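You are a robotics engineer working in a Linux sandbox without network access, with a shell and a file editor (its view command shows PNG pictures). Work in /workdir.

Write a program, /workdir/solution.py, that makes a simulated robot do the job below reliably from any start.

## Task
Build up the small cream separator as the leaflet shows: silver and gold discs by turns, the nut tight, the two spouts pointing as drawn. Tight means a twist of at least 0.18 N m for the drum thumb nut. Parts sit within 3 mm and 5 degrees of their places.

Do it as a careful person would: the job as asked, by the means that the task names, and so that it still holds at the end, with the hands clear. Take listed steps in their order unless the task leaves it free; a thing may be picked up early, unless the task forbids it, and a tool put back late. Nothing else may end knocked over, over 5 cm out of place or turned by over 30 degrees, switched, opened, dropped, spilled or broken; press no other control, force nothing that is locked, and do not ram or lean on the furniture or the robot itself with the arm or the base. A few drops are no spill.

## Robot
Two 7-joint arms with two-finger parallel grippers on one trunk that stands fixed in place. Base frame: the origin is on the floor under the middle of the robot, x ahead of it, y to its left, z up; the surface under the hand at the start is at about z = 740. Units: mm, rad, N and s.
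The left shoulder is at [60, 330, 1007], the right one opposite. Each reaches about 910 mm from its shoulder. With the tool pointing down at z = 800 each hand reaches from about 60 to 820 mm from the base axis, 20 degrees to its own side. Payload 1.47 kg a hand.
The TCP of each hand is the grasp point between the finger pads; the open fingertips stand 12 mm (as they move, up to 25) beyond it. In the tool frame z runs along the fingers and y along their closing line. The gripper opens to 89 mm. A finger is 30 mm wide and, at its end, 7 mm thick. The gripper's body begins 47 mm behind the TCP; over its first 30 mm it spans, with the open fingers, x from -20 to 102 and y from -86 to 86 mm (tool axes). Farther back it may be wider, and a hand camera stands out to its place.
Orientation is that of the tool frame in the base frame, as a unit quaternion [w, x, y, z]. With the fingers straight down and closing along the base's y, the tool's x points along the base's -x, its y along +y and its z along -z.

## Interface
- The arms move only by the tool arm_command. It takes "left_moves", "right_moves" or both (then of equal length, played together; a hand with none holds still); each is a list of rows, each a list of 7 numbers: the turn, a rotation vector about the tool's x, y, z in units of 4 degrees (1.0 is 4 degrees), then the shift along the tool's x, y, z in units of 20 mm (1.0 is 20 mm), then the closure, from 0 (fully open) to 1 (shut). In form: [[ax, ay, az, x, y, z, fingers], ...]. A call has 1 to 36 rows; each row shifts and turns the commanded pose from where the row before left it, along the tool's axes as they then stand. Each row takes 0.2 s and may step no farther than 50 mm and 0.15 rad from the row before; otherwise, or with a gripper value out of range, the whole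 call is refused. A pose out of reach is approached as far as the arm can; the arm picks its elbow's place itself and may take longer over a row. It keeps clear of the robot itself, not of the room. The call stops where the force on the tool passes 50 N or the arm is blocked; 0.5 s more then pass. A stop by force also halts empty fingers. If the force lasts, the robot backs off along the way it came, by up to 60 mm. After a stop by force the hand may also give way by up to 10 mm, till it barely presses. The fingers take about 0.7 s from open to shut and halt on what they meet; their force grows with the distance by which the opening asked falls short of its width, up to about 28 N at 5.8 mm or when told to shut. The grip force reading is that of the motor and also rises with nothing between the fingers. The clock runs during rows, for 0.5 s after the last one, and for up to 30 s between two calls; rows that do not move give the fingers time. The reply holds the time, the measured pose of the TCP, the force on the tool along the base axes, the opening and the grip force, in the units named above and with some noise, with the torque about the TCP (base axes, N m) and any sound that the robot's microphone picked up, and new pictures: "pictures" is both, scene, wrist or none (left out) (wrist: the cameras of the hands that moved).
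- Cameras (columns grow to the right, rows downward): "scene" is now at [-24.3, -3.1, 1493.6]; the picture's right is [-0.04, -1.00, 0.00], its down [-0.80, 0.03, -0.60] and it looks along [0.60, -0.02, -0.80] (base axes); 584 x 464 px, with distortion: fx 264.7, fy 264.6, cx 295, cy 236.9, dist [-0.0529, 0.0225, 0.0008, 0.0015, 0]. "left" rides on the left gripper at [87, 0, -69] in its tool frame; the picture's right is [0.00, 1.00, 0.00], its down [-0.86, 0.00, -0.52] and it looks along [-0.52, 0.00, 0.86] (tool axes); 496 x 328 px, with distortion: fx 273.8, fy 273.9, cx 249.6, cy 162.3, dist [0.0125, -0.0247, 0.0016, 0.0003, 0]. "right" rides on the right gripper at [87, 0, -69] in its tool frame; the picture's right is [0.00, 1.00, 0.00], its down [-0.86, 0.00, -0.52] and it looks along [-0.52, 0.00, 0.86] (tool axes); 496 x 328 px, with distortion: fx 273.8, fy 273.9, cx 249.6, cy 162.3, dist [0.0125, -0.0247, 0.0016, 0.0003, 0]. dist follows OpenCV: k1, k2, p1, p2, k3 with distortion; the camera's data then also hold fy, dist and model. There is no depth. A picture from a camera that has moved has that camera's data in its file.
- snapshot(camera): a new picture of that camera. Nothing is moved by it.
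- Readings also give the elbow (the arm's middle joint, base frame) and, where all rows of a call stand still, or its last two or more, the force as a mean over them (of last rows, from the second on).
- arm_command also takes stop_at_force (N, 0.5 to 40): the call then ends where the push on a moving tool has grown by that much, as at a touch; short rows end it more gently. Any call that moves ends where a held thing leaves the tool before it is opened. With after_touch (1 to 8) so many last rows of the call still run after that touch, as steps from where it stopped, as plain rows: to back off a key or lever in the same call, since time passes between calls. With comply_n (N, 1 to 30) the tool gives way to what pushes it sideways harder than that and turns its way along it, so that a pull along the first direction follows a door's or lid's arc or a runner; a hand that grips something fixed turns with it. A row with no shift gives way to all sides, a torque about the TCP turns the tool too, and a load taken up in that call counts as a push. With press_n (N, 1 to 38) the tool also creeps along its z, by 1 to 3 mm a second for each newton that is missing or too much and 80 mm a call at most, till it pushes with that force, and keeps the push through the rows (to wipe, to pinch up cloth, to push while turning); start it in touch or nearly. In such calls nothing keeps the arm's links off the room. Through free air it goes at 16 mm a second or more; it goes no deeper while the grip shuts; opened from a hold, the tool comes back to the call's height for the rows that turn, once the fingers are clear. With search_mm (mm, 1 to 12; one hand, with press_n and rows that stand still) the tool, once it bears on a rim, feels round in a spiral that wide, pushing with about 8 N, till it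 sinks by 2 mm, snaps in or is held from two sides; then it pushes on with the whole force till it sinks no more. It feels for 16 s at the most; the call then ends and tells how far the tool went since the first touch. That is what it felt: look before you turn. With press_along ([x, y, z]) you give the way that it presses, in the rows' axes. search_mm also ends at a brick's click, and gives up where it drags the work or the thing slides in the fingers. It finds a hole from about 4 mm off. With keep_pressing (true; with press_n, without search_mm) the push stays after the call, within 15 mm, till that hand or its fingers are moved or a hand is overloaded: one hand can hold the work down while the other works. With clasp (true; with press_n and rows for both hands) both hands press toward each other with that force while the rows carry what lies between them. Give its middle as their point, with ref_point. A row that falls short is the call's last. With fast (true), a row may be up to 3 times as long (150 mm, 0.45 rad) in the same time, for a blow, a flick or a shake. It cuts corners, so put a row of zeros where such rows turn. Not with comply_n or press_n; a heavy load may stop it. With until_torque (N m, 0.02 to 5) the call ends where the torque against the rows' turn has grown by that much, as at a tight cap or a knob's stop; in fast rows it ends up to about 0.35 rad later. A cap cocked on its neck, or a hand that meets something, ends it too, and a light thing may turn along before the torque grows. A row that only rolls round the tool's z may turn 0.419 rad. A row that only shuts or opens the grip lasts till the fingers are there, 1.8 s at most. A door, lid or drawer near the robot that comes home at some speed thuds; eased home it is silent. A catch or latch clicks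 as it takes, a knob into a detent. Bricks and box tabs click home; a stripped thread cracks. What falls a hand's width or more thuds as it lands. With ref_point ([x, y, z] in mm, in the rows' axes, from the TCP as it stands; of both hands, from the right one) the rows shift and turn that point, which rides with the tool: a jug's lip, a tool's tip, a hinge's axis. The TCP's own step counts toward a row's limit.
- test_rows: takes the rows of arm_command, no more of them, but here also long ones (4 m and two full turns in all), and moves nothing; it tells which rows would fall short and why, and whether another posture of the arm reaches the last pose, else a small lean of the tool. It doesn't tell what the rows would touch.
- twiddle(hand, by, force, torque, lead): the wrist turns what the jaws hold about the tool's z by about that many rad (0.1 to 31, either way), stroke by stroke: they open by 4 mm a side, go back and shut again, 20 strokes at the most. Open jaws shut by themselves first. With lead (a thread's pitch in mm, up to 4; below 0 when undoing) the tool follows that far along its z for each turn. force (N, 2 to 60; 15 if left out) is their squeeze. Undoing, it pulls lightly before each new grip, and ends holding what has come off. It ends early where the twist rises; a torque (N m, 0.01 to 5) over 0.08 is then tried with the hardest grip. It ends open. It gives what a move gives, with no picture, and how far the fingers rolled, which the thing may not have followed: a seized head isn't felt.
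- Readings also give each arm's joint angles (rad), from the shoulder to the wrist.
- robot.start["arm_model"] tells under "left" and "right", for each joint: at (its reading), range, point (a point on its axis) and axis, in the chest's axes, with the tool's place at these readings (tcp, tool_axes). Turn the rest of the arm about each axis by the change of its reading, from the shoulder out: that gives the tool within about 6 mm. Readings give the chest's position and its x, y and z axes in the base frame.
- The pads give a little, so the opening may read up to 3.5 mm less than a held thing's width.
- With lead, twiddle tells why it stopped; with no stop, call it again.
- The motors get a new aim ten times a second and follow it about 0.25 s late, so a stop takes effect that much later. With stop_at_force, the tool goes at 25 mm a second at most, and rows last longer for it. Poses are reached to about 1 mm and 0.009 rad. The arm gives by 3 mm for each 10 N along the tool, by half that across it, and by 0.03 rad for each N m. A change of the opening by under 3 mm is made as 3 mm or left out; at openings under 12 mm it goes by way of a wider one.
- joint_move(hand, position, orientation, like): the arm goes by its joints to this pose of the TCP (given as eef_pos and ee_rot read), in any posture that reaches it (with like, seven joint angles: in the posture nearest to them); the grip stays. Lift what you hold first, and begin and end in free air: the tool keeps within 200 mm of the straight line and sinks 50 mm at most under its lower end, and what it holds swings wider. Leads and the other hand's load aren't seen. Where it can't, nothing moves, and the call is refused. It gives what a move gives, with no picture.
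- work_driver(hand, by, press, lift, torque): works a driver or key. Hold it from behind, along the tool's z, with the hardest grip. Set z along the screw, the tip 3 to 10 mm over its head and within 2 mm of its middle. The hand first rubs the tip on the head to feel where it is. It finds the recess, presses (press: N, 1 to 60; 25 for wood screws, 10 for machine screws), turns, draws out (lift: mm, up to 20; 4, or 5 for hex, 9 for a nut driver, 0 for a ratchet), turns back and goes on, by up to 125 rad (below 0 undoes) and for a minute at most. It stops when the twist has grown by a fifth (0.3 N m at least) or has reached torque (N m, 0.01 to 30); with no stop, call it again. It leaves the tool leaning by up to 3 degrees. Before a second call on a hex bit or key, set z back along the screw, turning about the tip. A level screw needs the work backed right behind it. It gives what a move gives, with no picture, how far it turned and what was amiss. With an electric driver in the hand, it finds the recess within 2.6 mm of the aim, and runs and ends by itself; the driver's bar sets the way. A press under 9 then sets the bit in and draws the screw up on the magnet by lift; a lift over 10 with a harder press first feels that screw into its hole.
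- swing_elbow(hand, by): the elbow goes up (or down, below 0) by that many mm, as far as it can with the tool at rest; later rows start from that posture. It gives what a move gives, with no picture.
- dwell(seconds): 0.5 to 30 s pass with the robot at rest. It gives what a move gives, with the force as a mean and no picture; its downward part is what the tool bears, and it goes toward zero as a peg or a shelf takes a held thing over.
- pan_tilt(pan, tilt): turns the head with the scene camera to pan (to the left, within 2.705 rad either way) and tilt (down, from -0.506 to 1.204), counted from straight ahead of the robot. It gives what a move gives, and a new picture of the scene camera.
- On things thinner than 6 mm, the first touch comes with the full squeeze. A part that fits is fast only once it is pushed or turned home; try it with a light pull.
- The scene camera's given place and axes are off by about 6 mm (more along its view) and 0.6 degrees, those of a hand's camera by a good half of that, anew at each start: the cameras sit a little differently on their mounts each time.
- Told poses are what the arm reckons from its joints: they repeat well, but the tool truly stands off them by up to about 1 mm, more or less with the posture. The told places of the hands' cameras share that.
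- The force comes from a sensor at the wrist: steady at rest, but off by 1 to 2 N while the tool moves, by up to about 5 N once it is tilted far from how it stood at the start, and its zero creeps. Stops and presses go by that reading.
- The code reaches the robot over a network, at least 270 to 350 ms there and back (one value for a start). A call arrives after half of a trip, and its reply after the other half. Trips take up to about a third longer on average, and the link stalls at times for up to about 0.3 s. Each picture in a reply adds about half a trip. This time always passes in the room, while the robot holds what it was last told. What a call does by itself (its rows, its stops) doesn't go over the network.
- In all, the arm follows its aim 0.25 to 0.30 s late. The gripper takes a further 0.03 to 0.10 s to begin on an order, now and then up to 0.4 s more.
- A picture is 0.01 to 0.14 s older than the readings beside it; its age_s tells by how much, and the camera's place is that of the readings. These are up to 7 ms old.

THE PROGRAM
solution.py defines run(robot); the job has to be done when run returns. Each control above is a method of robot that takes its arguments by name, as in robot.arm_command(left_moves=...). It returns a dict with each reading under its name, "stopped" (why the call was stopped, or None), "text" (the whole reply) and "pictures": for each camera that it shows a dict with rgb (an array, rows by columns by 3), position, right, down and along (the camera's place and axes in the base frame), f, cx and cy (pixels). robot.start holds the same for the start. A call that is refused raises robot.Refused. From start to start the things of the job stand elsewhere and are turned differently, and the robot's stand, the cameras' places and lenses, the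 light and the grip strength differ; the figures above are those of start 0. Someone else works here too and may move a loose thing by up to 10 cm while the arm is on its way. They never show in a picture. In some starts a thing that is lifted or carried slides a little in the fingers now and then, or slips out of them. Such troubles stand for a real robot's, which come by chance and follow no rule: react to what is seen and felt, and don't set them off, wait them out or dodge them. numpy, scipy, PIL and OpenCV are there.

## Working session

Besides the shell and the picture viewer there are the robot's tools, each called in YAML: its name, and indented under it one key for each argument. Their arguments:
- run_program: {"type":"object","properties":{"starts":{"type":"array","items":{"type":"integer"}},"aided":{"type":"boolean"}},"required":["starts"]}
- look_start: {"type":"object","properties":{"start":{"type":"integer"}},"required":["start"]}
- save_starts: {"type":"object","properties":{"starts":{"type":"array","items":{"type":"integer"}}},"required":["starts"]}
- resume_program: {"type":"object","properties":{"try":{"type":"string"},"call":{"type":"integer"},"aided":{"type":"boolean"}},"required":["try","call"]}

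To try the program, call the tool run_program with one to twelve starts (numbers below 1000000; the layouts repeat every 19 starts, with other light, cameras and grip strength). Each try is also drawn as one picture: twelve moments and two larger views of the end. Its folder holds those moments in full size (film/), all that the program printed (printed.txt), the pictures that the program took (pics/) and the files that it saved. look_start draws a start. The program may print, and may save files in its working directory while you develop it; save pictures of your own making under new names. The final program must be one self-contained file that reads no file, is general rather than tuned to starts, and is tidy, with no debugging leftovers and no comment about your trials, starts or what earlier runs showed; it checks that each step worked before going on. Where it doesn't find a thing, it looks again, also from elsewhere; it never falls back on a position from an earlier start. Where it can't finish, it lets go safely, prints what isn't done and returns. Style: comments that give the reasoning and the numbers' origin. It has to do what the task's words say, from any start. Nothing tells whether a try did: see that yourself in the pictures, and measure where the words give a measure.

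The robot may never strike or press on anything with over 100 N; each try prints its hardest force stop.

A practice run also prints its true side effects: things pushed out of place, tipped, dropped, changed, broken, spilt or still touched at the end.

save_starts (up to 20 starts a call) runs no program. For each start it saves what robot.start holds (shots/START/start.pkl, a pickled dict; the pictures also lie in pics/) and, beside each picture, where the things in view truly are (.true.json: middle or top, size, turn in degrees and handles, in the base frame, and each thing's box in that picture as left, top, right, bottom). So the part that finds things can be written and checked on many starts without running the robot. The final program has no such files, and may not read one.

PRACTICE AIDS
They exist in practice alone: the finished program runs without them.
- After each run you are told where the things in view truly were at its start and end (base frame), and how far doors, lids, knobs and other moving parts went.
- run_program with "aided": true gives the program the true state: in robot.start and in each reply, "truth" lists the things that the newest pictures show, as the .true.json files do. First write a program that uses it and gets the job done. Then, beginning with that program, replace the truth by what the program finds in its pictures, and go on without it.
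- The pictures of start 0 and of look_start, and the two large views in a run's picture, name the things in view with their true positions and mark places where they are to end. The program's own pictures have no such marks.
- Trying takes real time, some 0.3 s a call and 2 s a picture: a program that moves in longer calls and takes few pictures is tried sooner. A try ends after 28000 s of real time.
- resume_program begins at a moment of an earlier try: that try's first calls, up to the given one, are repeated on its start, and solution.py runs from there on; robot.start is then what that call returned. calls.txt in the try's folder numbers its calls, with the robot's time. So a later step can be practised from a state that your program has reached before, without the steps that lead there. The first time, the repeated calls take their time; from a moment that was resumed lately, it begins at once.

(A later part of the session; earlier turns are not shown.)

```bash
cd /workdir/dev; wc -l *.py; cat build.sh; cat p0_head.py; cat p1_vision.py
```

```text
    25 cal1.py
    10 cal2.py
    27 col1.py
    46 core.py
    22 det1.py
    11 det2.py
    21 det3.py
    29 dry.py
     8 e1.py
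    26 e2.py
    34 e3.py
    34 e4.py
    43 fit.py
    15 g1.py
    41 g2.py
    52 g3.py
    37 gd.py
    15 geo.py
    34 hook.py
    21 inh.py
    23 kin.py
     7 leaf.py
     9 leaf2.py
    25 leaf3.py
    31 lg.py
    48 lib0.py
    14 marks.py
    55 p0_head.py
   574 p1_vision.py
   196 p2_motion.py
   190 p3_room.py
   192 p4_look.py
   355 p5_job.py
    14 plate.py
     6 prof.py
     7 r1.py
    11 r2.py
     9 r3.py
    26 rz.py
    39 rz2.py
    19 sheet.py
    10 tr.py
    25 tro.py
     6 tro2.py
    16 why.py
  2458 total
#!/bin/sh
cd /workdir/dev; cat p[0-9]_*.py hook.py > ../solution.py; python3 -c "import ast;ast.parse(open('/workdir/solution.py').read())"
import cv2
import numpy as np
from scipy import ndimage
from scipy.spatial.transform import Rotation

TABLE = 740.0
UP = np.array([0.0, 0.0, 1.0])


class Trouble(Exception):
    """A step did not work."""


def wrap(angle, period=360.0):
    return (angle + period / 2) % period - period / 2


def toward(angle):
    """The level unit vector at this compass angle (degrees from +x to +y)."""
    angle = np.radians(angle)
    return np.stack([np.cos(angle), np.sin(angle), 0 * angle], -1)


def bearing(vector):
    return np.degrees(np.arctan2(vector[..., 1], vector[..., 0]))


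def unit(vector):
    return vector / np.maximum(np.linalg.norm(vector, axis=-1, keepdims=True), 1e-9)


def tool_axes(pose):
    """Tool axes as columns, for poses (x, y, z, heading, lean, roll).

    At zero angles the fingers point down and the camera side faces +x. A lean
    swings the fingers toward the camera side, about their closing line, so the
    pads stay upright; the heading then turns all of it about the vertical.
    """
    angles = np.asarray(pose, float)[..., 3:] * [1, -1, 1]
    return Rotation.from_euler("ZYX", angles, degrees=True).as_matrix() * [1, -1, -1]


def pose_of(point, axes, near):
    """The pose with these tool axes, its heading within half a turn of `near`."""
    heading, lean, roll = Rotation.from_matrix(axes * [1, -1, -1]).as_euler("ZYX", degrees=True)
    return np.r_[point, near + wrap(heading - near), -lean, roll]


def raised(pose, by):
    return pose + [0, 0, by, 0, 0, 0]


def finger_reach(gap):
    """How far the fingertips stand beyond the TCP: they swing on 52 mm links."""
    return np.sqrt(52.0 ** 2 - (gap / 2 - 10) ** 2) - 26.7


class Shape:
    """A turned part: its section, and the circles where it shows a crisp edge.

    Both are in (radius, height over the foot), measured in close pictures.
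    """

    CELL = 0.5

    def __init__(self, sections, circles):
        corners = np.concatenate(sections)
        self.radius, self.height = corners.max(0)
        self.circles = np.array(circles, float)
        self.solid = np.zeros((int(self.height / self.CELL) + 3, int(self.radius / self.CELL) + 3), np.uint8)
        for section in sections:
            cv2.fillPoly(self.solid, [np.round(np.array(section) / self.CELL).astype(np.int32)], 1)

    def contains(self, local):
        row = np.round(local[..., 2] / self.CELL).astype(int)
        column = np.round(np.hypot(local[..., 0], local[..., 1]) / self.CELL).astype(int)
        rows, columns = self.solid.shape
        return (row >= 0) & (self.solid[np.clip(row, 0, rows - 1), np.minimum(column, columns - 1)] > 0)

    def outline(self, spacing):
        """Points about `spacing` mm apart on the circles, their tangents and circle numbers."""
        points, tangents, numbers = [], [], []
        for number, (radius, height) in enumerate(self.circles):
            count = int(np.clip(2 * np.pi * radius / spacing, 16, 120))
            angles = (np.arange(count) + 0.5) * 360.0 / count
            points.append(radius * toward(angles) + height * UP)
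            tangents.append(toward(angles + 90))
            numbers.append(np.full(count, number))
        return np.concatenate(points), np.concatenate(tangents), np.concatenate(numbers)

    def skin(self):
        """Points spread over the faces that look up."""
        radii = np.linspace(0, self.radius - 1.5, 12)[2:]
        columns = self.solid[:, np.round(radii / self.CELL).astype(int)]
        tops = (columns * np.arange(len(columns))[:, None]).max(0) * self.CELL
        points = radii[:, None, None] * toward(np.arange(0, 360, 15.0)) + tops[:, None, None] * UP
        return points[columns.any(0)].reshape(-1, 3)


def ring(inner, outer, low, high):
    return [(inner, low), (outer, low), (outer, high), (inner, high)]


def spout(bore):
    return Shape([ring(53.3, 56.6, 8, 38), ring(bore, 53.3, 0, 9), ring(bore, bore + 3.1, 0, 20)],
                 [(56.6, 38), (53.3, 38), (bore + 3.1, 20), (bore, 20)])


DISC = Shape([[(7.5, 15), (12.5, 15), (27, 0), (28, 0), (28, 1.5), (13, 16.5), (7.5, 16.5)]],
             [(28, 1.5), (13, 16.5), (7.5, 16.5)])
SHAPES = {
    "stand": Shape([ring(53.8, 57.8, 88, 112),
                    [(0, 0), (44, 0), (36, 25), (36, 60), (57.8, 78), (57.8, 90), (0, 90)],
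                    ring(0, 14.8, 88, 95), ring(0, 4.5, 93, 105)],
                   [(57.8, 112), (53.8, 112), (14.8, 95)]),
    "tank": Shape([[(0, 0), (53.3, 0), (57, 11), (82.2, 40), (82.2, 94.5), (79.2, 94.5), (79.2, 41), (54, 13), (0, 13)],
                   ring(0, 5.5, 10, 86), ring(0, 11.8, 86, 107)],
                  [(82.2, 94.5), (79.2, 94.5), (11.8, 107)]),
    "milk": spout(37.4),
    "cream": spout(31.5),
    "chamber": Shape([ring(53.3, 56.6, 8, 45), ring(4.7, 53.3, 0, 19), ring(27.7, 30.8, 19, 27)],
                     [(56.6, 45), (53.3, 45), (30.8, 27), (27.7, 27), (4.7, 19)]),
    "hood": Shape([[(31, 0), (33.8, 0), (33.8, 31.5), (16, 49), (16, 59.5), (7.5, 59.5), (7.5, 50), (31, 30)]],
                  [(33.8, 31.5), (16, 59.5), (7.5, 59.5)]),
    "base": Shape([[(0, 0), (33.8, 0), (33.8, 7), (24, 7.4), (13, 19), (13, 21), (7, 21), (7, 67),
                    (6, 68.5), (6, 77), (5.1, 77.8), (0, 77.8)]],
                  [(33.8, 7), (24, 7.4), (13, 21), (5.1, 77.8)]),
    "top": Shape([[(7.5, 15), (12.5, 15), (27.3, 0), (28.3, 0), (28.3, 1.5), (13, 17), (11.2, 17),
                   (11.2, 26.8), (7.5, 26.8)]],
                 [(28.3, 1.5), (11.2, 26.8), (7.5, 26.8)]),
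    "silver": DISC,
    "gold": DISC,
    "float": Shape([ring(0, 24.6, 0, 10), ring(0, 6.7, 10, 24)], [(24.6, 10), (6.7, 24)]),
    "nut": Shape([ring(6, 13.1, 0, 13)], [(13.1, 13), (6, 13)]),
}
NAMES = {"base": "drum base", "silver": "silver disc", "gold": "gold disc", "top": "top disc", "hood": "drum hood",
         "nut": "thumb nut", "milk": "milk spout", "cream": "cream spout", "chamber": "float chamber",
         "float": "float", "tank": "milk tank"}

# Hue (degrees), least saturation and least brightness of the coloured parts; the others are grey or white.
TINTS = {"stand": (-15, 16, 0.3, 0.15), "cream": (28, 65, 0.42, 0.15), "gold": (31, 65, 0.45, 0.25),
         "nut": (24, 68, 0.3, 0.2), "top": (200, 240, 0.25, 0.15), "float": (10, 28, 0.52, 0.55),
         "chamber": (90, 170, 0.19, 0.15), "mat": (65, 175, 0.11, 0.1)}


def tinted(kind, rgb):
    """Which pixels have the colour of this kind of part, or of the mat."""
    hue, saturation, value = np.moveaxis(cv2.cvtColor(rgb / np.float32(255), cv2.COLOR_RGB2HSV), -1, 0)
    if kind not in TINTS:
        return (saturation < 0.36) & (value > 0.2) & ~(tinted("mat", rgb) & (value < 0.56))
    low, high, vivid, bright = TINTS[kind]
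    return ((hue - low) % 360 < high - low) & (saturation > vivid) & (value > bright)


class Body:
    """A part at a place: the middle of its foot, its axes and, where it matters, its turn.

    Glare and blur make a part look up to 0.3 mm larger or smaller. That is its
    swell, which would otherwise be taken for a change of distance.
    """

    def __init__(self, kind, foot, axes=np.eye(3), yaw=None, swell=0.0):
        self.kind, self.shape = kind, SHAPES[kind]
        self.foot, self.axes, self.yaw, self.swell = np.array(foot, float), axes, yaw, swell
        self.merit = 0.0

    def shifted(self, step, pivot=0.0):
        """Moved by step[:3] and tipped by step[3:5] (rad) about its axis point `pivot` mm up."""
        axes = Rotation.from_rotvec([step[3], step[4], 0]).as_matrix() @ self.axes
        return Body(self.kind, self.at(pivot) + step[:3] - pivot * axes[:, 2], axes, self.yaw, self.swell)

    def at(self, height):
        return self.foot + height * self.axes[:, 2]

    def world(self, local):
        return local @ self.axes.T + self.foot

    def tip_angle(self):
        return np.degrees(np.arccos(np.clip(self.axes[2, 2], -1, 1)))

    def hides(self, points, eye):
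        """Which points lie behind this part. The first 2 mm are spared for its own edges."""
        local, way = (points - self.foot) @ self.axes, unit(eye - points) @ self.axes
        way[abs(way) < 1e-6] = 1e-6
        reach = self.shape.radius
        ends = (np.array([[-reach, -reach, 0], [reach, reach, self.shape.height]])[:, None] - local) / way
        enter, leave = np.maximum(ends.min(0).max(1), 2.0), ends.max(0).min(1)
        hidden = leave > enter
        if hidden.any():
            steps = enter[hidden, None] + np.arange(0, (leave - enter).max(), 1.5)
            hidden[hidden] = self.shape.contains(local[hidden, None] + way[hidden, None] * steps[..., None]).any(1)
        return hidden


class View:
    """A picture with its camera. `mount` corrects the told camera: shift and turn in its own axes."""

    def __init__(self, picture, mount=np.zeros(6), tool=None, gap=None):
        self.picture, self.tool, self.gap = picture, tool, gap
        self.rgb = np.asarray(picture["rgb"], np.float32)
        self.focal = np.array([picture["f"], picture.get("fy", picture["f"])])
        self.centre = np.array([picture["cx"], picture["cy"]])
        self.dist = np.array(picture.get("dist", np.zeros(5)), float)
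        left, _, right = np.linalg.svd(np.array([picture["right"], picture["down"], picture["along"]], float))
        self.told = left @ right
        self.remount(mount)
        self.clear, self.edge_field = self.finger_free(), None

    def remount(self, mount):
        self.eye = np.array(self.picture["position"], float) + mount[:3] @ self.told
        self.axes = Rotation.from_rotvec(mount[3:]).as_matrix().T @ self.told

    def project(self, points):
        local = (points - self.eye) @ self.axes.T
        flat = np.clip(local[..., :2] / np.maximum(local[..., 2:], 1.0), -1.6, 1.6)
        x, y = flat[..., 0], flat[..., 1]
        k1, k2, p1, p2, k3 = self.dist
        r2 = x * x + y * y
        gain = 1 + r2 * (k1 + r2 * (k2 + r2 * k3))
        bent = np.stack([x * gain + 2 * p1 * x * y + p2 * (r2 + 2 * x * x),
                         y * gain + p1 * (r2 + 2 * y * y) + 2 * p2 * x * y], -1)
        return bent * self.focal + self.centre

    def on_level(self, pixels, height):
        """Where the rays through these pixels meet the level plane at this height."""
        flat = ((np.asarray(pixels, float) - self.centre) / self.focal).reshape(-1, 1, 2)
        flat = cv2.undistortPoints(flat, np.eye(3), self.dist).reshape(-1, 2)
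        rays = np.c_[flat, np.ones(len(flat))] @ self.axes
        return self.eye + rays * ((height - self.eye[2]) / np.minimum(rays[:, 2], -1e-3))[:, None]

    def finger_free(self):
        """The pixels that neither the picture's border nor the hand's own fingers spoil."""
        clear = np.zeros(self.rgb.shape[:2], np.uint8)
        clear[3:-3, 3:-3] = 1
        if self.tool is not None:
            tip, axes = finger_reach(self.gap), tool_axes(self.tool)
            # Pad, back plate and link, each as (half width, inner y, outer y, from z, to z) and 1 mm oversize.
            for wide, inner, outer, low, high in ((16, -1, 8, 1, -40), (11, 0, 14, -9, -40), (16, -2, 20, -36, -62)):
                for side in (-1, 1):
                    box = np.array([(x, side * (self.gap / 2 + y), tip + z)
                                    for x in (-wide, wide) for y in (inner, outer) for z in (low, high)])
                    corners = np.round(self.project(box @ axes.T + self.tool[:3])).astype(np.int32)
                    cv2.fillConvexPoly(clear, cv2.convexHull(corners), 0)
        return clear

    def sample(self, image, pixels, method=cv2.INTER_LINEAR):
        """The image's values at a two-dimensional array of pixel places; zero outside it."""
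        return cv2.remap(image, pixels.astype(np.float32), None, method)

    def shows(self, points, blockers=()):
        seen = self.sample(self.clear, self.project(points)[None], cv2.INTER_NEAREST)[0] > 0
        for body in blockers:
            if seen.any():
                seen[seen] = ~body.hides(points[seen], self.eye)
        return seen

    def normals(self, points, tangents):
        along = unit(self.project(points + 0.1 * tangents) - self.project(points))
        return np.stack([along[..., 1], -along[..., 0]], -1)

    def edges(self, points, tangents, window):
        """The colour edge within `window` pixels across each curve point: place, normal, strength."""
        pixels, normals = self.project(points), self.normals(points, tangents)
        offsets = np.arange(-window - 1.5, window + 1.51, 0.25)
        strip = self.sample(self.rgb, pixels[:, None] + normals[:, None] * offsets[:, None], cv2.INTER_CUBIC)
        slope = 4 * np.linalg.norm(ndimage.gaussian_filter1d(strip, 2, axis=1, order=1, mode="nearest"), axis=2)
        before, here, after = slope[:, :-2], slope[:, 1:-1], slope[:, 2:]
        # A near weak edge beats a far strong one, as most parts have edges a few pixels apart.
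        merit = np.where((here > before) & (here >= after) & (abs(offsets[1:-1]) <= window),
                         np.sqrt(here) * np.exp(-(offsets[1:-1] / window) ** 2), 0)
        pick = np.arange(len(points)), merit.argmax(1)
        bend = np.minimum(before[pick] - 2 * here[pick] + after[pick], -1e-6)
        offset = offsets[1:-1][pick[1]] + 0.125 * np.clip((before[pick] - after[pick]) / bend, -2, 2)
        return pixels + normals * offset[:, None], normals, np.where(merit[pick] > 0, here[pick], 0)

    def alignment(self, points, tangents, shifts=np.zeros((1, 3))):
        """For each shift of these curve points: 1 on a strong edge that runs their way, -1 across one."""
        if self.edge_field is None:
            self.edge_field = edge_field(self.rgb)
        x, y = self.normals(points, tangents).T
        found = self.sample(self.edge_field, self.project(points + shifts[:, None]))
        return found[..., 0] * (x * x - y * y) + found[..., 1] * 2 * x * y

    def scale(self, point):
        """Millimetres per pixel at this point."""
        return np.linalg.norm(point - self.eye) / self.focal[0]


def edge_field(rgb, blur=0.8):
    """Doubling the angle makes light-to-dark and dark-to-light edges alike; 4 levels a pixel count half."""
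< truncated lines 340-393 >
...re's edges. `spread`: the doubt in x, y, z, both tips (rad) and swell."""
    step = np.zeros(6)
    for window in (2.0, 1.4, 1.2):
        now = body.shifted(step, pivot)
        points, tangents, _, _ = visible_outline(view, now, blockers)
        if len(points) < 12:
            break
        outward = np.cross(tangents, UP)
        found, normals, strength = view.edges(now.world(points + step[5] * outward), tangents @ now.axes.T, window)
        weights = strength / (strength + 6)

        def misses(trial):
            drawn = view.project(body.shifted(trial, pivot).world(points + trial[5] * outward))
            return ((drawn - found) * normals).sum(1) * weights

        step = solve(misses, step, np.array(spread), window / 4)
    body = body.shifted(step, pivot)
    body.swell += step[5]
    return body


def locate(view, body, shifts, spread, blockers=(), tries=3, pivot=0.0):
    """Try these shifts of a body, refine the best few that lie well apart, and keep the one that matches best."""
    points, tangents, _, _ = visible_outline(view, body, blockers)
    best = body.shifted(np.zeros(5))
    if len(points) < 12:
        return best
    thinned = slice(None, None, 1 + len(points) // 160)
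    votes = view.alignment(body.world(points[thinned]), tangents[thinned] @ body.axes.T, shifts).mean(1)
    for _ in range(tries):
        shift = shifts[votes.argmax()]
        found = fit(view, body.shifted(np.r_[shift, 0, 0]), spread, blockers, pivot=pivot)
        found.merit = match(view, found, blockers)
        best = max(best, found, key=lambda one: one.merit)
        votes[np.linalg.norm(shifts - shift, axis=1) < 2.5] = -1
        if best.merit > 0.85 or votes.max() < 0:
            break
    return best


def calibrate(views, stand):
    """The camera's true seat on the hand, and the stand's place, from several views of the stand.

    The seat is off by some 4 mm and 0.4 degrees. Each view may also be off by
    0.3 mm of its own, because the tool stands a little off its told pose.
    """
    guesses = []
    for view in views:
        depths = np.arange(-12, 12.1, 2)[:, None, None] * unit(stand.at(105) - view.eye)
        guesses.append(locate(view, stand, (grid(14, 1.2) + depths).reshape(-1, 3), (2, 2, 2, FIXED, FIXED, FIXED)))
    spread = np.r_[[4.0] * 3, [0.007] * 3, 30, 30, 1.0, [0.3] * 3 * len(views)]
    values = np.zeros(len(spread))

    def placed(trial):
        for view in views:
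            view.remount(trial[:6])
        return [stand.shifted(np.r_[trial[6:9] + own, 0, 0]) for own in trial[9:].reshape(-1, 3)]

    for scale in (5.0, 1.0, 0.4, 0.4):
        sights = []
        for view, guess in zip(views, guesses):
            points, tangents, _, _ = visible_outline(view, guess)
            found, normals, strength = view.edges(guess.world(points), tangents, 1.5)
            sights.append((points, found, normals * (strength / (strength + 6))[:, None]))

        def misses(trial):
            return np.concatenate([((view.project(body.world(points)) - found) * normals).sum(1)
                                   for view, body, (points, found, normals) in zip(views, placed(trial), sights)])

        values = solve(misses, values, spread, scale)
        guesses = placed(values)
    quality = min(match(view, guess) for view, guess in zip(views, guesses))
    return values[:6], stand.shifted(np.r_[values[6:9], 0, 0]), quality


def colouring(view, body, blockers=()):
    """The share of the body's visible faces that has its colour."""
    points = body.world(body.shape.skin())
    points = points[view.shows(points, [body, *blockers])]
    if len(points) < 15:
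        return 0.0
    return float(tinted(body.kind, view.sample(view.rgb, view.project(points)[None])).mean())


class Plan:
    """A picture redrawn as a plan of a level plane, where every level circle is round."""

    def __init__(self, view, low, high):
        self.view = view
        self.cell = max(1.3 * view.scale(np.r_[np.clip(view.eye[:2], low, high), TABLE]), 1.2)
        self.places = np.stack(np.meshgrid(*(np.arange(a, b, self.cell) for a, b in zip(low, high))), -1)
        self.levels, self.rings = {}, {}

    def level(self, height):
        """Colours and edge directions on the plane at this height, to the nearest 2 mm."""
        height = 2 * round(height / 2)
        if height not in self.levels:
            pixels = self.view.project(np.dstack([self.places, np.full(self.places.shape[:2], height)]))
            rgb = self.view.sample(self.view.rgb, pixels)
            clear = self.view.sample(self.view.clear, pixels, cv2.INTER_NEAREST)[..., None]
            self.levels[height] = rgb * clear, edge_field(rgb, 0.6) * clear
        return self.levels[height]

    def offsets(self, radius):
        line = np.arange(-int(radius / self.cell) - 2, int(radius / self.cell) + 3) * self.cell
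        x, y = np.meshgrid(line.astype(np.float32), line.astype(np.float32))
        return np.hypot(x, y), np.arctan2(y, x)

    @staticmethod
    def gather(image, kernel):
        return cv2.filter2D(np.ascontiguousarray(image, np.float32), -1, kernel, borderType=cv2.BORDER_CONSTANT)

    def ring_votes(self, radius, height):
        """For each place, how much of a circle round it lies on edges that run its way."""
        if (radius, height) not in self.rings:
            distance, angle = self.offsets(radius)
            band = np.maximum(1 - abs(distance - radius) / self.cell, 0)
            field = self.level(height)[1] / band.sum()
            self.rings[radius, height] = (self.gather(field[..., 0], band * np.cos(2 * angle))
                                          + self.gather(field[..., 1], band * np.sin(2 * angle)))
        return self.rings[radius, height]

    def candidates(self, kind, floor, count):
        """The likeliest places for a part of this kind that stands at the height `floor`."""
        shape = SHAPES[kind]
        radius, height = shape.circles[0]
        distance = self.offsets(radius)[0]
        band = ((distance < radius) & (distance > 0.6 * radius)).astype(np.float32)
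        colour = self.gather(tinted(kind, self.level(floor + height)[0]), band / band.sum())
        if colour.max() < 0.25:
            return []
        votes = np.mean([self.ring_votes(radius, floor + height) for radius, height in shape.circles], 0)
        votes = votes * np.minimum(colour, 0.6)
        peaks = (votes == ndimage.maximum_filter(votes, int(16 / self.cell) + 1)) & (votes > 0.1)
        order = np.argsort(-votes[peaks])[:count]
        return [Body(kind, np.r_[place, floor]) for place in self.places[peaks][order]]


# Discs rest 22 mm over the table on the shoulders of their pegs.
PEG_SHOULDER = TABLE + 22
ON_PEGS = ("silver", "gold", "top")
# The leaflet's top view draws the spouts at these angles from the crank.
TROUGHS = {"milk": 135.0, "cream": -135.0}
PERIODS = {"base": 90.0, "milk": 360.0, "cream": 360.0}


def detect(view, kinds, low=(150, -850), high=(1100, 650)):
    """The upright parts of these kinds that a picture shows in an area, each with its merit."""
    rows, columns = view.clear.shape
    corners = view.on_level([(0, 0), (columns, 0), (0, rows), (columns, rows)], TABLE)[:, :2]
    low, high = np.maximum(low, corners.min(0) - 40), np.minimum(high, corners.max(0) + 40)
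    if (high - low).min() < 20:
        return []
    plan, found = Plan(view, low, high), []
    for kind in kinds:
        for floor in (PEG_SHOULDER, TABLE) if kind in ON_PEGS else (TABLE,):
            for guess in plan.candidates(kind, floor, 5 if kind in ON_PEGS + ('nut',) else 2):
                wide = guess.shape.radius > 50
                body = locate(view, guess, grid(9 if wide else 2, 1.0), STANDING, tries=1 + 2 * wide)
                body.merit *= min(1.0, colouring(view, body) / 0.75) * min(1.0, 0.5 + visible_outline(view, body)[3])
                if body.merit > 0.4:
                    found.append(body)
    return found


def footprint(body):
    """Upright cylinders (x, y, radius, top) that cover a standing part."""
    foot, shape = body.foot, body.shape
    radii = np.nonzero(shape.solid.any(0))[0][::-1] * shape.CELL
    tops = np.array([np.nonzero(shape.solid[:, int(r / shape.CELL):].any(1))[0][-1] * shape.CELL for r in radii])
    # Steps of up to 4 mm in height stand in for a cone.
    last = np.nonzero(np.diff(np.r_[tops // 4, -1]))[0]
    cylinders = [(*foot[:2], radii[first], foot[2] + tops[end]) for first, end in zip(np.r_[0, last[:-1] + 1], last)]
    if body.kind in TROUGHS and body.yaw is not None:
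        cylinders += [(*(foot + out * toward(body.yaw))[:2], 13, foot[2] + 24) for out in range(62, 118, 11)]
    if body.kind == "stand" and body.yaw is not None:
        # The plate's corners, the crank's hub and the handle.
        parts = np.array([(x, y, 26, 13) for x in (-33, 33) for y in (-43, 43)]
                         + [(x, 0, 17, 82) for x in (66, 84)] + [(x, 0, 15, 35) for x in (108, 122, 136)], float)
        middles = foot + turned(parts[:, :3] * [1, 1, 0], np.array([body.yaw]))[0]
        cylinders += list(np.c_[middles[:, :2], parts[:, 2], foot[2] + parts[:, 3]])
    return np.array(cylinders)


def overlap(one, other):
    """Whether two standing parts would take up the same room."""
    a, b = footprint(one)[:, None], footprint(other)
    return bool((np.linalg.norm(a[..., :2] - b[:, :2], axis=2) < a[..., 2] + b[:, 2] - 6).any())


def trough_direction(view, body, blockers=()):
    """Where a spout's trough points, and how plainly it shows (0 to 1).

    The trough is 22 mm wide and reaches out to 123 mm; its top falls from 24 to
    18 mm. Its colour finds it, and its long top edges then give the direction.
    """
    def strip(angles, across, below):
        way, side = toward(angles)[:, None, None], toward(angles + 90)[:, None, None]
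        out = np.arange(66.0, 119, 4)[:, None]
        local = out * way + np.array(across)[:, None, None] * side + (30.2 - 0.1 * out - below) * UP
        return (body.foot + local @ Rotation.align_vectors([body.axes[:, 2]], [UP])[0].as_matrix().T).reshape(-1, 3)

    def coloured(points):
        seen = view.shows(points, [body, *blockers])
        return (tinted(body.kind, view.sample(view.rgb, view.project(points)[None]))[0] & seen).reshape(len(angles), -1)

    angles = np.arange(0.0, 360, 2)
    flanks = coloured(strip(angles, (-22, 22), 4)).mean(1)
    shares = coloured(strip(angles, (-9, -3, 3, 9), 4)).mean(1) - 0.5 * flanks
    rough, plainness = angles[shares.argmax()], shares.max()
    angles = rough + np.arange(-5, 5.1, 0.25)
    points = strip(angles, (-11.2, -8, 8, 11.2), 0)
    tangents = np.repeat(toward(angles) - 0.1 * UP, len(points) // len(angles), axis=0)
    votes = (view.alignment(points, tangents)[0] * view.shows(points, [body, *blockers])).reshape(len(angles), -1)
    return wrap(angles[ndimage.gaussian_filter1d(votes.mean(1), 3).argmax()]), plainness


def turned(points, angles):
    """These points turned about the vertical by each of the angles: one row of points for each."""
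    x, y, z = np.asarray(points, float).T[..., None]
    return x * toward(angles)[:, None] + y * toward(angles + 90)[:, None] + z * UP


def crank_direction(views, stand):
    """Where the crank points: the foot plate's edges (108 by 128 mm) give the line, the black hub the end."""
    angles, line = np.arange(0, 360, 0.5), np.linspace(-0.9, 0.9, 12)
    plate = [(54 * end, 64 * along, 8) for end in (-1, 1) for along in line]
    plate += [(54 * along, 64 * end, 8) for end in (-1, 1) for along in line]
    edges = stand.foot + turned(plate, angles).reshape(-1, 3)
    tangents = turned([(0, 1, 0)] * 24 + [(1, 0, 0)] * 24, angles).reshape(-1, 3)
    hub = stand.foot + turned([(x, y, 76) for x in (72, 82, 92) for y in (-7, 0, 7)], angles).reshape(-1, 3)
    votes = np.zeros(len(angles))
    for view in views:
        dark = (view.sample(view.rgb, view.project(hub)[None])[0].max(1) < 75) & view.shows(hub)
        straight = np.concatenate([view.alignment(points, way)[0] * view.shows(points, [stand])
                                   for points, way in zip(np.split(edges, 4), np.split(tangents, 4))])
        dark = ndimage.uniform_filter1d(dark.reshape(len(angles), -1).mean(1), 60, mode="wrap")
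        votes += straight.reshape(len(angles), -1).mean(1) + 0.3 * dark
    return wrap(angles[ndimage.gaussian_filter1d(votes, 2, mode="wrap").argmax()])


def socket_direction(view, base, blockers=()):
    """The turn of the drum base's square socket, and how plainly it shows.

    Four red marks on the side of the flange stand over the socket's flats.
    """
    angles = np.arange(0.0, 360, 1)
    points = base.world(turned([(34.3, 0, height) for height in (1.5, 3, 4.5)], angles).reshape(-1, 3))
    red, green, _ = view.sample(view.rgb, view.project(points)[None])[0].T
    facing = (unit(view.eye - points) * unit((points - base.foot) * [1, 1, 0])).sum(1) > 0.12
    seen = (facing & view.shows(points, blockers)).reshape(360, -1).all(1)
    redness = ((red - green) / (red + green + 30)).reshape(360, -1).mean(1)
    peaks = ndimage.gaussian_filter1d(redness, 1.5, mode="wrap") - ndimage.median_filter(redness, 25, mode="wrap")
    peaks = (peaks * seen).reshape(4, 90).sum(0)
    return float(peaks.argmax()), peaks.max()


def find_leaflet(view):
    """The middle of the leaflet's lower edge and the direction in which it leans back, or None.

    It is an A3 sheet that leans by 27 degrees: paper inside its outline, mat below and beside it.
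    """
    hue, saturation, value = np.moveaxis(cv2.cvtColor(view.rgb / 255, cv2.COLOR_RGB2HSV), -1, 0)
    mat = (hue > 70) & (hue < 190) & (saturation > 0.12)
    if not mat.any():
        return None
    bright = value > 1.4 * np.median(value[mat & (saturation >= np.median(saturation[mat]))])
    paper, mat = bright & (saturation < 0.35), mat & ~bright
    maps = [cv2.GaussianBlur(mask.astype(np.float32), (0, 0), 1.0) for mask in (paper, mat)]

    def sheet(pairs):
        return [(0.454 * up, along, 0.891 * up) for along, up in pairs]

    row = np.linspace(-195, 195, 14)
    inside = sheet([(along, 10) for along in row] + [(end * 202, up) for end in (-1, 1) for up in (25, 60, 95, 130)])
    outside = [(-14, along, 0) for along in row] + sheet([(end * 224, up) for end in (-1, 1) for up in (5, 20, 35, 50)])
    best = (0.0, np.array([750.0, -100.0, TABLE]), 0.0)
    for reach, step, swing, turn in ((480, 12, 40, 4), (15, 3, 5, 1)):
        places = best[1] + grid(reach, step)
        for angle in best[2] + np.arange(-swing, swing + 1, turn):
            both = [view.sample(image, view.project(places[:, None] + turned(points, np.array([angle]))))
                    for image, points in zip(maps, (inside, outside))]
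            votes = (both[0] * both[1]).mean(1)
            if votes.max() > best[0]:
                best = (votes.max(), places[votes.argmax()], angle)
    return best[1:] if best[0] > 0.35 else None
```

```bash
cd /workdir/dev; cat p2_motion.py; cat p3_room.py
```

```text
OPEN = 89.0
CAMERA = np.array([87.0, 0.0, -69.0])
SIGHT = np.array([-0.518, 0.0, 0.8555])
FINGER_BALLS = 6


def between(way, step, turn):
    """Poses along the legs of `way`, at most `step` mm and `turn` degrees apart, without the first."""
    poses = []
    for start, end in zip(way[:-1], way[1:]):
        change = end - start
        count = int(np.ceil(max(np.linalg.norm(change[:3]) / step, abs(change[3:]).sum() / turn, 1e-6)))
        poses.extend(start + change * (k + 1) / count for k in range(count))
    return np.array(poses)


def hand_balls(gap):
    """Balls (x, y, z, radius in tool axes) that cover the hand; the first FINGER_BALLS are its fingers."""
    tip, half = finger_reach(gap), gap / 2
    pairs = [(10, half + 3.5, tip - 5, 6), (-10, half + 3.5, tip - 5, 6), (0, half + 6, tip - 22, 15),
             (0, half + 8, tip - 45, 14), (0, 40 + 0.42 * gap, -45 - 0.27 * gap, 13),
             (0, 27, -72, 29), (0, 18, -115, 38)]
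    singles = [(0, 0, -72, 28), (0, 0, -160, 44), (0, 0, -205, 45), (0, 0, -250, 52),
               (93, 0, -83, 23), (60, 0, -105, 10)]
    return np.array([(x, side * y, z, r) for x, y, z, r in pairs for side in (-1, 1)] + singles, float)


class Hand:
    """One arm: where it can go, and the calls that move it."""

    def __init__(self, link, name):
        self.link, self.name = link, name
        self.side = 1 if name == "left" else -1
        start = link.robot.start
        self.shoulder = (np.array(start["chest position"], float)
                         + np.array(start["arm_model"][name]["point"][0]) @ np.array(start["chest axes"]))
        self.mount = np.zeros(6)
        self.opening, self.load, self.source = OPEN, None, None
        self.aim = self.pose()

    def read(self, what):
        return np.array(self.link.last[f"{self.name}_{what}"], float)

    def pose(self):
        point = self.read("eef_pos")
        axes = Rotation.from_quat(np.roll(self.read("ee_rot"), -1)).as_matrix()
        return pose_of(point, axes, self.outward(point) + self.side * np.degrees(self.read("joint angles")[6]))

    def gap(self):
        return float(self.read("finger_gap"))

    def outward(self, point):
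        """The heading straight away from the shoulder, where the last joint is in mid range."""
        return bearing(point[..., :3] - self.shoulder)

    def posture(self, poses):
        """Wrist, elbow, the wrist's bend and the last joint's turn, with the elbow up.

        From arm_model: the wrist lies 247 mm behind the TCP and 76 mm off the
        tool's axis, the upper arm is 298 mm long, the forearm 351 mm, and the
        forearm's own axis dips by 12.75 degrees from that line.
        """
        axes = tool_axes(poses)
        along, behind = axes[..., 2], poses[:, :3] - 247 * axes[..., 2]
        forearm = unit(behind - self.shoulder)
        for _ in range(3):
            across = forearm - along * (forearm * along).sum(1, keepdims=True)
            wrists = behind - 76 * unit(across)
            span = wrists - self.shoulder
            length = np.clip(np.linalg.norm(span, axis=1), 100, 648)
            dip = (np.arcsin(unit(span)[:, 2])
                   - np.arccos((length ** 2 + 351 ** 2 - 298 ** 2) / (2 * 351 * length)))[:, None]
            level = toward(bearing(span))
            elbows = wrists - 351 * (level * np.cos(dip) + UP * np.sin(dip))
            forearm = level * np.cos(dip - 0.2225) + UP * np.sin(dip - 0.2225)
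        turn = np.degrees(np.arccos(np.clip((unit(across) * axes[..., 0]).sum(1), -1, 1)))
        return wrists, elbows, np.linalg.norm(across, axis=1), turn

    def slack(self, poses, passing=False):
        """How many mm of reach are left; negative where a pose is not to be used.

        Shoulder to wrist spans 180 to 648 mm and the last joint 175 degrees each
        way. The ends are shunned, and so is the far side of the table, where the
        other arm waits. A straight wrist may flip over, so it is only passed through.
        """
        wrists, _, bend, turn = self.posture(poses)
        span = np.linalg.norm(wrists - self.shoulder, axis=1)
        limits = [640 - span, span - 235, 3 * (150 - abs(poses[:, 3] - self.outward(poses))),
                  380 + self.side * poses[:, 1]]
        return np.minimum.reduce(limits if passing else limits + [3 * (150 - turn), 200 * (bend - 0.25)])

    def balls(self, poses, gap):
        """Middles and radii of balls that cover the hand and the forearm."""
        local = hand_balls(gap)
        middles = poses[:, None, :3] + np.einsum("nij,kj->nki", tool_axes(poses), local[:, :3])
        wrists, elbows = self.posture(poses)[:2]
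        forearm = wrists[:, None] + (elbows - wrists)[:, None] * np.array([0, 0.2, 0.4, 0.6])[:, None]
        return np.concatenate([middles, forearm], 1), np.r_[local[:, 3], np.full(4, 55.0)]

    def command(self, poses, **options):
        """Send rows through these poses. True if nothing stopped them or kept them short."""
        closure = float(np.clip(1 - self.opening / OPEN, 0, 1))
        chain = np.vstack([self.aim, poses])
        axes = tool_axes(chain)
        turns = Rotation.from_matrix(axes[:-1].transpose(0, 2, 1) @ axes[1:]).as_rotvec(degrees=True)
        shifts = np.einsum("nji,nj->ni", axes[:-1], np.diff(chain[:, :3], axis=0))
        rows = np.c_[turns / 4, shifts / 20, np.full(len(turns), closure)].tolist()
        for first in range(0, len(rows), 36):
            now = {key: value for key, value in options.items() if key != "pictures" or first + 36 >= len(rows)}
            reply = self.link.call("arm_command", **{f"{self.name}_moves": rows[first:first + 36]}, **now)
            if reply["stopped"] or "out of reach" in reply["text"]:
                self.aim = self.pose()
                return False
        # The joints stick by up to half a millimetre, so a reading corrects the aim only in part.
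        drift = self.pose() - chain[-1]
        drift[3] = wrap(drift[3])
        self.aim = chain[-1] + (drift if "press_n" in options or "comply_n" in options else 0.25 * drift)
        return True

    def move(self, *way, step=35.0, settle=2, **options):
        """Go through these poses. Still rows at the end let the arm catch up with its aim."""
        poses = between([self.aim, *way], step, 7.5)
        return self.command(np.vstack([poses] + [poses[-1]] * settle), **options)

    def must_move(self, *way, **options):
        if not self.move(*way, **options):
            raise Trouble(f"the {self.name} hand stopped short ({self.link.last['stopped'] or 'out of reach'})")

    def set_opening(self, opening, **options):
        self.opening = float(np.clip(opening, 0, OPEN))
        self.command(np.array([self.aim] * 2), **options)

    def holding(self):
        """Whether the fingers still stand on a part, short of the opening asked."""
        return self.load is not None and self.gap() > self.opening + 2.5

    def carried(self, pose):
        """The held part, were the tool at this pose."""
        axes = tool_axes(pose)
        yaw = None if self.load.yaw is None else wrap(self.load.yaw + pose[3])
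        return Body(self.load.kind, pose[:3] + axes @ self.load.foot, axes @ self.load.axes, yaw, self.load.swell)

    def hold(self, body, pose):
        """Note that this body rides with the tool, which stands at this pose."""
        axes = tool_axes(pose)
        yaw = None if body.yaw is None else body.yaw - pose[3]
        self.load = Body(body.kind, (body.foot - pose[:3]) @ axes, axes.T @ body.axes, yaw, body.swell)

    def view(self):
        """What the hand's camera sees: the last reply's picture if there is one, else a new one."""
        pictures = self.link.last.get("pictures") or {}
        if self.name not in pictures:
            pictures = self.link.call("snapshot", camera=self.name)["pictures"]
        return View(pictures[self.name], self.mount, self.pose(), self.gap())

    def sighting(self, point, distance, heading, lean):
        """The pose whose camera looks straight at a point from this far."""
        pose = np.r_[0, 0, 0, heading, lean, 0.0]
        pose[:3] = point - tool_axes(pose) @ (CAMERA + distance * SIGHT)
        return pose

    def home(self):
        """Beside the work and 300 mm over the table, out of the other arm's way."""
        return np.r_[self.shoulder[:2] + (280, self.side * 230), TABLE + 330, self.side * 40, 0, 0]

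    def wound_up(self):
        """Whether the elbow has sunk or the wrist has rolled far from their easy places."""
        joints = np.degrees(self.read("joint angles"))
        swing = self.side * (self.aim[3] - self.outward(self.aim))
        return self.read("elbow")[2] < TABLE + 350 or abs(joints[4]) > 110 or abs(joints[6] - swing) > 80

    def unwind(self, pose):
        """Go there by the joints, into the posture with the elbow up and the last joint centred."""
        angle = -self.side * np.radians(self.outward(pose))
        swing = self.side * np.radians(pose[3] - self.outward(pose))
        quaternion = np.roll(Rotation.from_matrix(tool_axes(pose)).as_quat(), 1)
        self.link.call("joint_move", hand=self.name, position=pose[:3].tolist(), orientation=quaternion.tolist(),
                       like=[angle, 0.0, 0.0, 2.0, 0.0, 1.2, swing])
        self.aim = self.pose()


class Link:
    """The robot, and the newest of each of its readings."""

    def __init__(self, robot):
        self.robot, self.last = robot, dict(robot.start)

    def call(self, control, **arguments):
        try:
            reply = getattr(self.robot, control)(**arguments)
        except self.robot.Refused as refusal:
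            raise Trouble(f"{control} was refused ({refusal})") from refusal
        self.last = {**self.last, "pictures": {}, **reply}
        return reply


def apart(middles, radii, cylinders):
    """For each pose (first axis), the least distance between its balls and upright cylinders."""
    beside = np.hypot(middles[..., 0, None] - cylinders[:, 0], middles[..., 1, None] - cylinders[:, 1]) - cylinders[:, 2]
    above = middles[..., 2, None] - cylinders[:, 3]
    distance = np.where((beside > 0) & (above > 0), np.hypot(beside, above), np.maximum(beside, above))
    return (distance.min(2) - radii).min(1)


class Room:
    """What stands on the table, and the ways past it."""

    def __init__(self):
        self.stack, self.loose, self.pegs = [], [], []
        self.leaflet = None
        self.all_known = False

    def cylinders(self, without=()):
        """Everything but these bodies. While a part is missing, the whole table counts as full to the tank's height."""
        found = [footprint(body) for body in self.stack + self.loose if body not in without]
        found += [[(*peg[:2], 7, TABLE + 41), (*peg[:2], 56, TABLE + 12)] for peg in self.pegs
                  if not any(np.linalg.norm(body.foot[:2] - peg[:2]) < 20 for body in without)]
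        return np.vstack(found + [(600, 0, 2000, 0 if self.all_known else TABLE + 112)])

    def off_leaflet(self, points):
        """From these points to the leaning sheet or what is behind it, less 25 mm for the head camera's error."""
        middle, angle = self.leaflet
        back, along, up = np.moveaxis((points - middle) @ np.array([toward(angle), toward(angle + 90), UP]).T, -1, 0)
        return np.linalg.norm(np.maximum([0.454 * up - 0.891 * back, abs(along) - 210, up - 265], 0), axis=0) - 25

    def clearance(self, hand, poses, gap, near=(), load=None):
        """The least distance from the hand to anything, for each pose. The fingers may be at the bodies `near`."""
        middles, radii = hand.balls(poses, gap)
        body, fingers = slice(FINGER_BALLS, None), slice(FINGER_BALLS)
        distances = [apart(middles[:, body], radii[body], self.cylinders()) + 5,
                     (middles[:, body, 2] - radii[body]).min(1) - TABLE,
                     apart(middles[:, fingers], radii[fingers], self.cylinders(near)),
                     (self.off_leaflet(middles) - radii).min(1)]
        if not near:
            distances.append((middles[:, fingers, 2] - radii[fingers]).min(1) - TABLE)
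        if load is not None:
            feet, others = poses[:, :3] + tool_axes(poses) @ load.foot, self.cylinders(near)
            distances += [apart(feet[:, None], 0, others + [0, 0, load.shape.radius, 0]),
                          self.off_leaflet(feet) - load.shape.radius]
            if load.kind in TROUGHS:
                trough = feet[:, None] + toward(load.yaw + poses[:, 3])[:, None] * np.array([70, 90, 110])[:, None]
                distances += [apart(trough + 18 * UP, 14, others), self.off_leaflet(trough).min(1) - 14]
        return np.minimum.reduce(distances)

    def free_places(self, body, ground):
        """Where a part could be set down, the nearest first.

        A disc needs an empty peg. For the others, any point midway between two
        places where things have stood (`ground`) is sure to be on the table.
        """
        if body.kind in ON_PEGS:
            places = [peg for peg in self.pegs if all(np.linalg.norm(peg - one.foot) > 50 for one in self.loose)]
        else:
            middles = (np.array(ground)[:, None, :2] + np.array(ground)[:, :2]).reshape(-1, 2) / 2
            middles = np.unique(np.round(middles / 20) * 20, axis=0)
            middles = np.c_[middles, np.full(len(middles), TABLE)]
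            room = np.minimum(apart(middles[:, None] - 100 * UP, 0, self.cylinders([body])[:-1]),
                              self.off_leaflet(middles))
            places = middles[room > (125 if body.kind in TROUGHS else body.shape.radius) + 30]
        return sorted(places, key=lambda place: np.linalg.norm(place - body.foot))

    def route(self, hand, start, goal, gap, load=None):
        """The shortest of some up-across-down ways that is in reach and keeps 20 mm off everything, or None."""
        rises = (0, 30, 60, 100, 150, 210, 280)
        middle = (start + goal) / 2
        inward = np.r_[-toward(hand.outward(middle)), 0, 0, 0]
        stops = [None] + [raised(middle, up) + back * inward for up in (60, 160, 260) for back in (-90, 0, 110)]
        ends = self.clearance(hand, np.array([start, goal]), gap, load=load)
        least = min(0, hand.slack(np.array([start, goal]), True).min() - 1)
        tested = {}

        def free(a, b, margin):
            key = (a.tobytes(), b.tobytes(), margin)
            if key not in tested:
                poses = between([a, b], 20, 10)
                tested[key] = (hand.slack(poses, True).min() >= least
                               and self.clearance(hand, poses, gap, load=load).min() >= margin)
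            return tested[key]

        ways = [[start, raised(start, up), *([] if stop is None else [stop]), raised(goal, down), goal]
                for up in rises for down in rises for stop in stops]
        ways.sort(key=lambda way: np.linalg.norm(np.diff(way, axis=0)[:, :3], axis=1).sum() + 20 * len(way))
        for across in (20, 8):
            for way in ways:
                margins = [min(ends[0] - 2, 0)] + [across] * (len(way) - 3) + [min(ends[1] - 2, 0)]
                if all(free(a, b, margin) for a, b, margin in zip(way[:-1], way[1:], margins)):
                    return way[1:]
        return None


class Grip:
    """How a kind of part is held (mm, degrees).

    width: between the pads. spare: how much wider they come down. low: the
    lowest finger corner over the part's foot. depth: how far behind the
    fingertips the part's axis crosses the pads. aside: from that axis to the
    TCP, for a wall that is pinched. lean: the most that the tool may lean.
    """

    def __init__(self, width, spare, low, depth, lean, aside=0.0):
        self.width, self.opening, self.low, self.depth = width, min(width + spare, OPEN), low, depth
        self.lean, self.aside = lean, aside

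    def height(self, lean):
        """The height of the held point over the foot, and how far toward the pad's low corner it lies."""
        back, angle = -6 * np.clip(lean / 15, -1, 1), np.radians(abs(lean))
        return self.low + self.depth * np.cos(angle) + (15 - abs(back)) * np.sin(angle), back

    def poses(self, foot, headings, lean, side):
        height, back = self.height(lean)
        poses = np.zeros((len(headings), 6))
        poses[:, 3], poses[:, 4] = headings, lean
        poses[:, :3] = foot + height * UP - tool_axes(poses) @ [back, side * self.aside, finger_reach(self.width) - self.depth]
        return poses


DISC_GRIP = Grip(56, 18, -7, 5, 40)
GRIPS = {
    "base": Grip(14, 26, 44, 12, 48),
    "silver": DISC_GRIP,
    "gold": DISC_GRIP,
    "top": Grip(22.4, 24, 17.5, 6, 32),
    "hood": Grip(67.6, 21, 16, 8, 40),
    "nut": Grip(26.4, 22, 3, 5, 40),
    "milk": Grip(5, 19, 24, 8, 32, 54.3),
    "cream": Grip(5, 19, 24, 8, 32, 54.3),
    "chamber": Grip(5, 19, 29, 8, 32, 54.3),
    "float": Grip(13.6, 22, 12.5, 6, 32),
    "tank": Grip(23.6, 30, 83, 10, 52),
}
LEANS = (0, 8, 16, 24, 32, 40, 46, 52, -8, -16, -24)
LOOK_RISE = 65


class Transfer:
    """One hand's way to take a part and to set it down at a target, over which it first rises by `lift`."""

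    def __init__(self, hand, body, pick, target, place, lift, cost):
        self.hand, self.body, self.pick = hand, body, pick
        self.target, self.place, self.lift, self.cost = target, place, lift, cost


def plan_transfer(room, hands, body, target, lift, upright=False, least=1.0):
    """The easiest transfer of a body to the place of `target` that keeps `least` mm off everything; or None.

    The tool keeps its lean, so the part stays upright. If the target has a yaw,
    the part has to end at it, give or take the turns after which it repeats.
    """
    grip, options = GRIPS[body.kind], []
    stack = room.stack if np.linalg.norm(target.foot[:2] - room.stack[0].foot[:2]) < 20 else [target]
    source = room.stack + [body] if np.linalg.norm(body.foot[:2] - room.stack[0].foot[:2]) < 60 else [body]

    def costs(hand, poses, rise, gap, near):
        slack = np.minimum(hand.slack(poses), hand.slack(raised(poses, rise)))
        cost = np.full(len(poses), np.inf)
        good = slack > 3
        if good.any():
            clear = np.minimum.reduce([room.clearance(hand, raised(poses[good], up), gap, near) for up in (0, 30)])
            cost[good] = np.where(clear > least, 0.08 * abs(poses[good, 3] - hand.outward(poses[good]))
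                                  + 0.04 * np.maximum(-hand.side * poses[good, 1], 0)
                                  - 0.25 * np.minimum(slack[good], 35) - 2.0 * np.minimum(clear, 10), np.inf)
        return cost

    for hand in hands:
        headings = hand.outward(body.foot) + np.arange(-140.0, 141, 10)
        ends, allowed = hand.outward(target.foot) + np.arange(-140.0, 141, 10), True
        if target.yaw is not None:
            turn = target.yaw - body.yaw
            ends += wrap(headings[0] + turn - ends[0], 10)
            allowed = abs(wrap(ends - headings[:, None] - turn, PERIODS[body.kind])) < 1
        for lean in [lean for lean in LEANS if abs(lean) <= (0 if upright else grip.lean)]:
            for side in (-1, 1) if grip.aside else (0,):
                picks, places = grip.poses(body.foot, headings, lean, side), grip.poses(target.foot, ends, lean, side)
                first = costs(hand, picks, LOOK_RISE, grip.opening, source)
                if body.kind in TROUGHS:
                    first[abs(wrap(headings + 90 * side - body.yaw)) < 40] = np.inf
                if not np.isfinite(first).any():
                    continue
                total = first[:, None] + costs(hand, places, lift, grip.width + 12, stack)
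                total = np.where(allowed, total + 0.02 * abs(ends - headings[:, None]) + max(0.6 * lean, -lean), np.inf)
                i, j = np.unravel_index(total.argmin(), total.shape)
                if np.isfinite(total[i, j]):
                    options.append(Transfer(hand, body, picks[i], target, places[j], lift, total[i, j]))
    return min(options, key=lambda option: option.cost, default=None)
```

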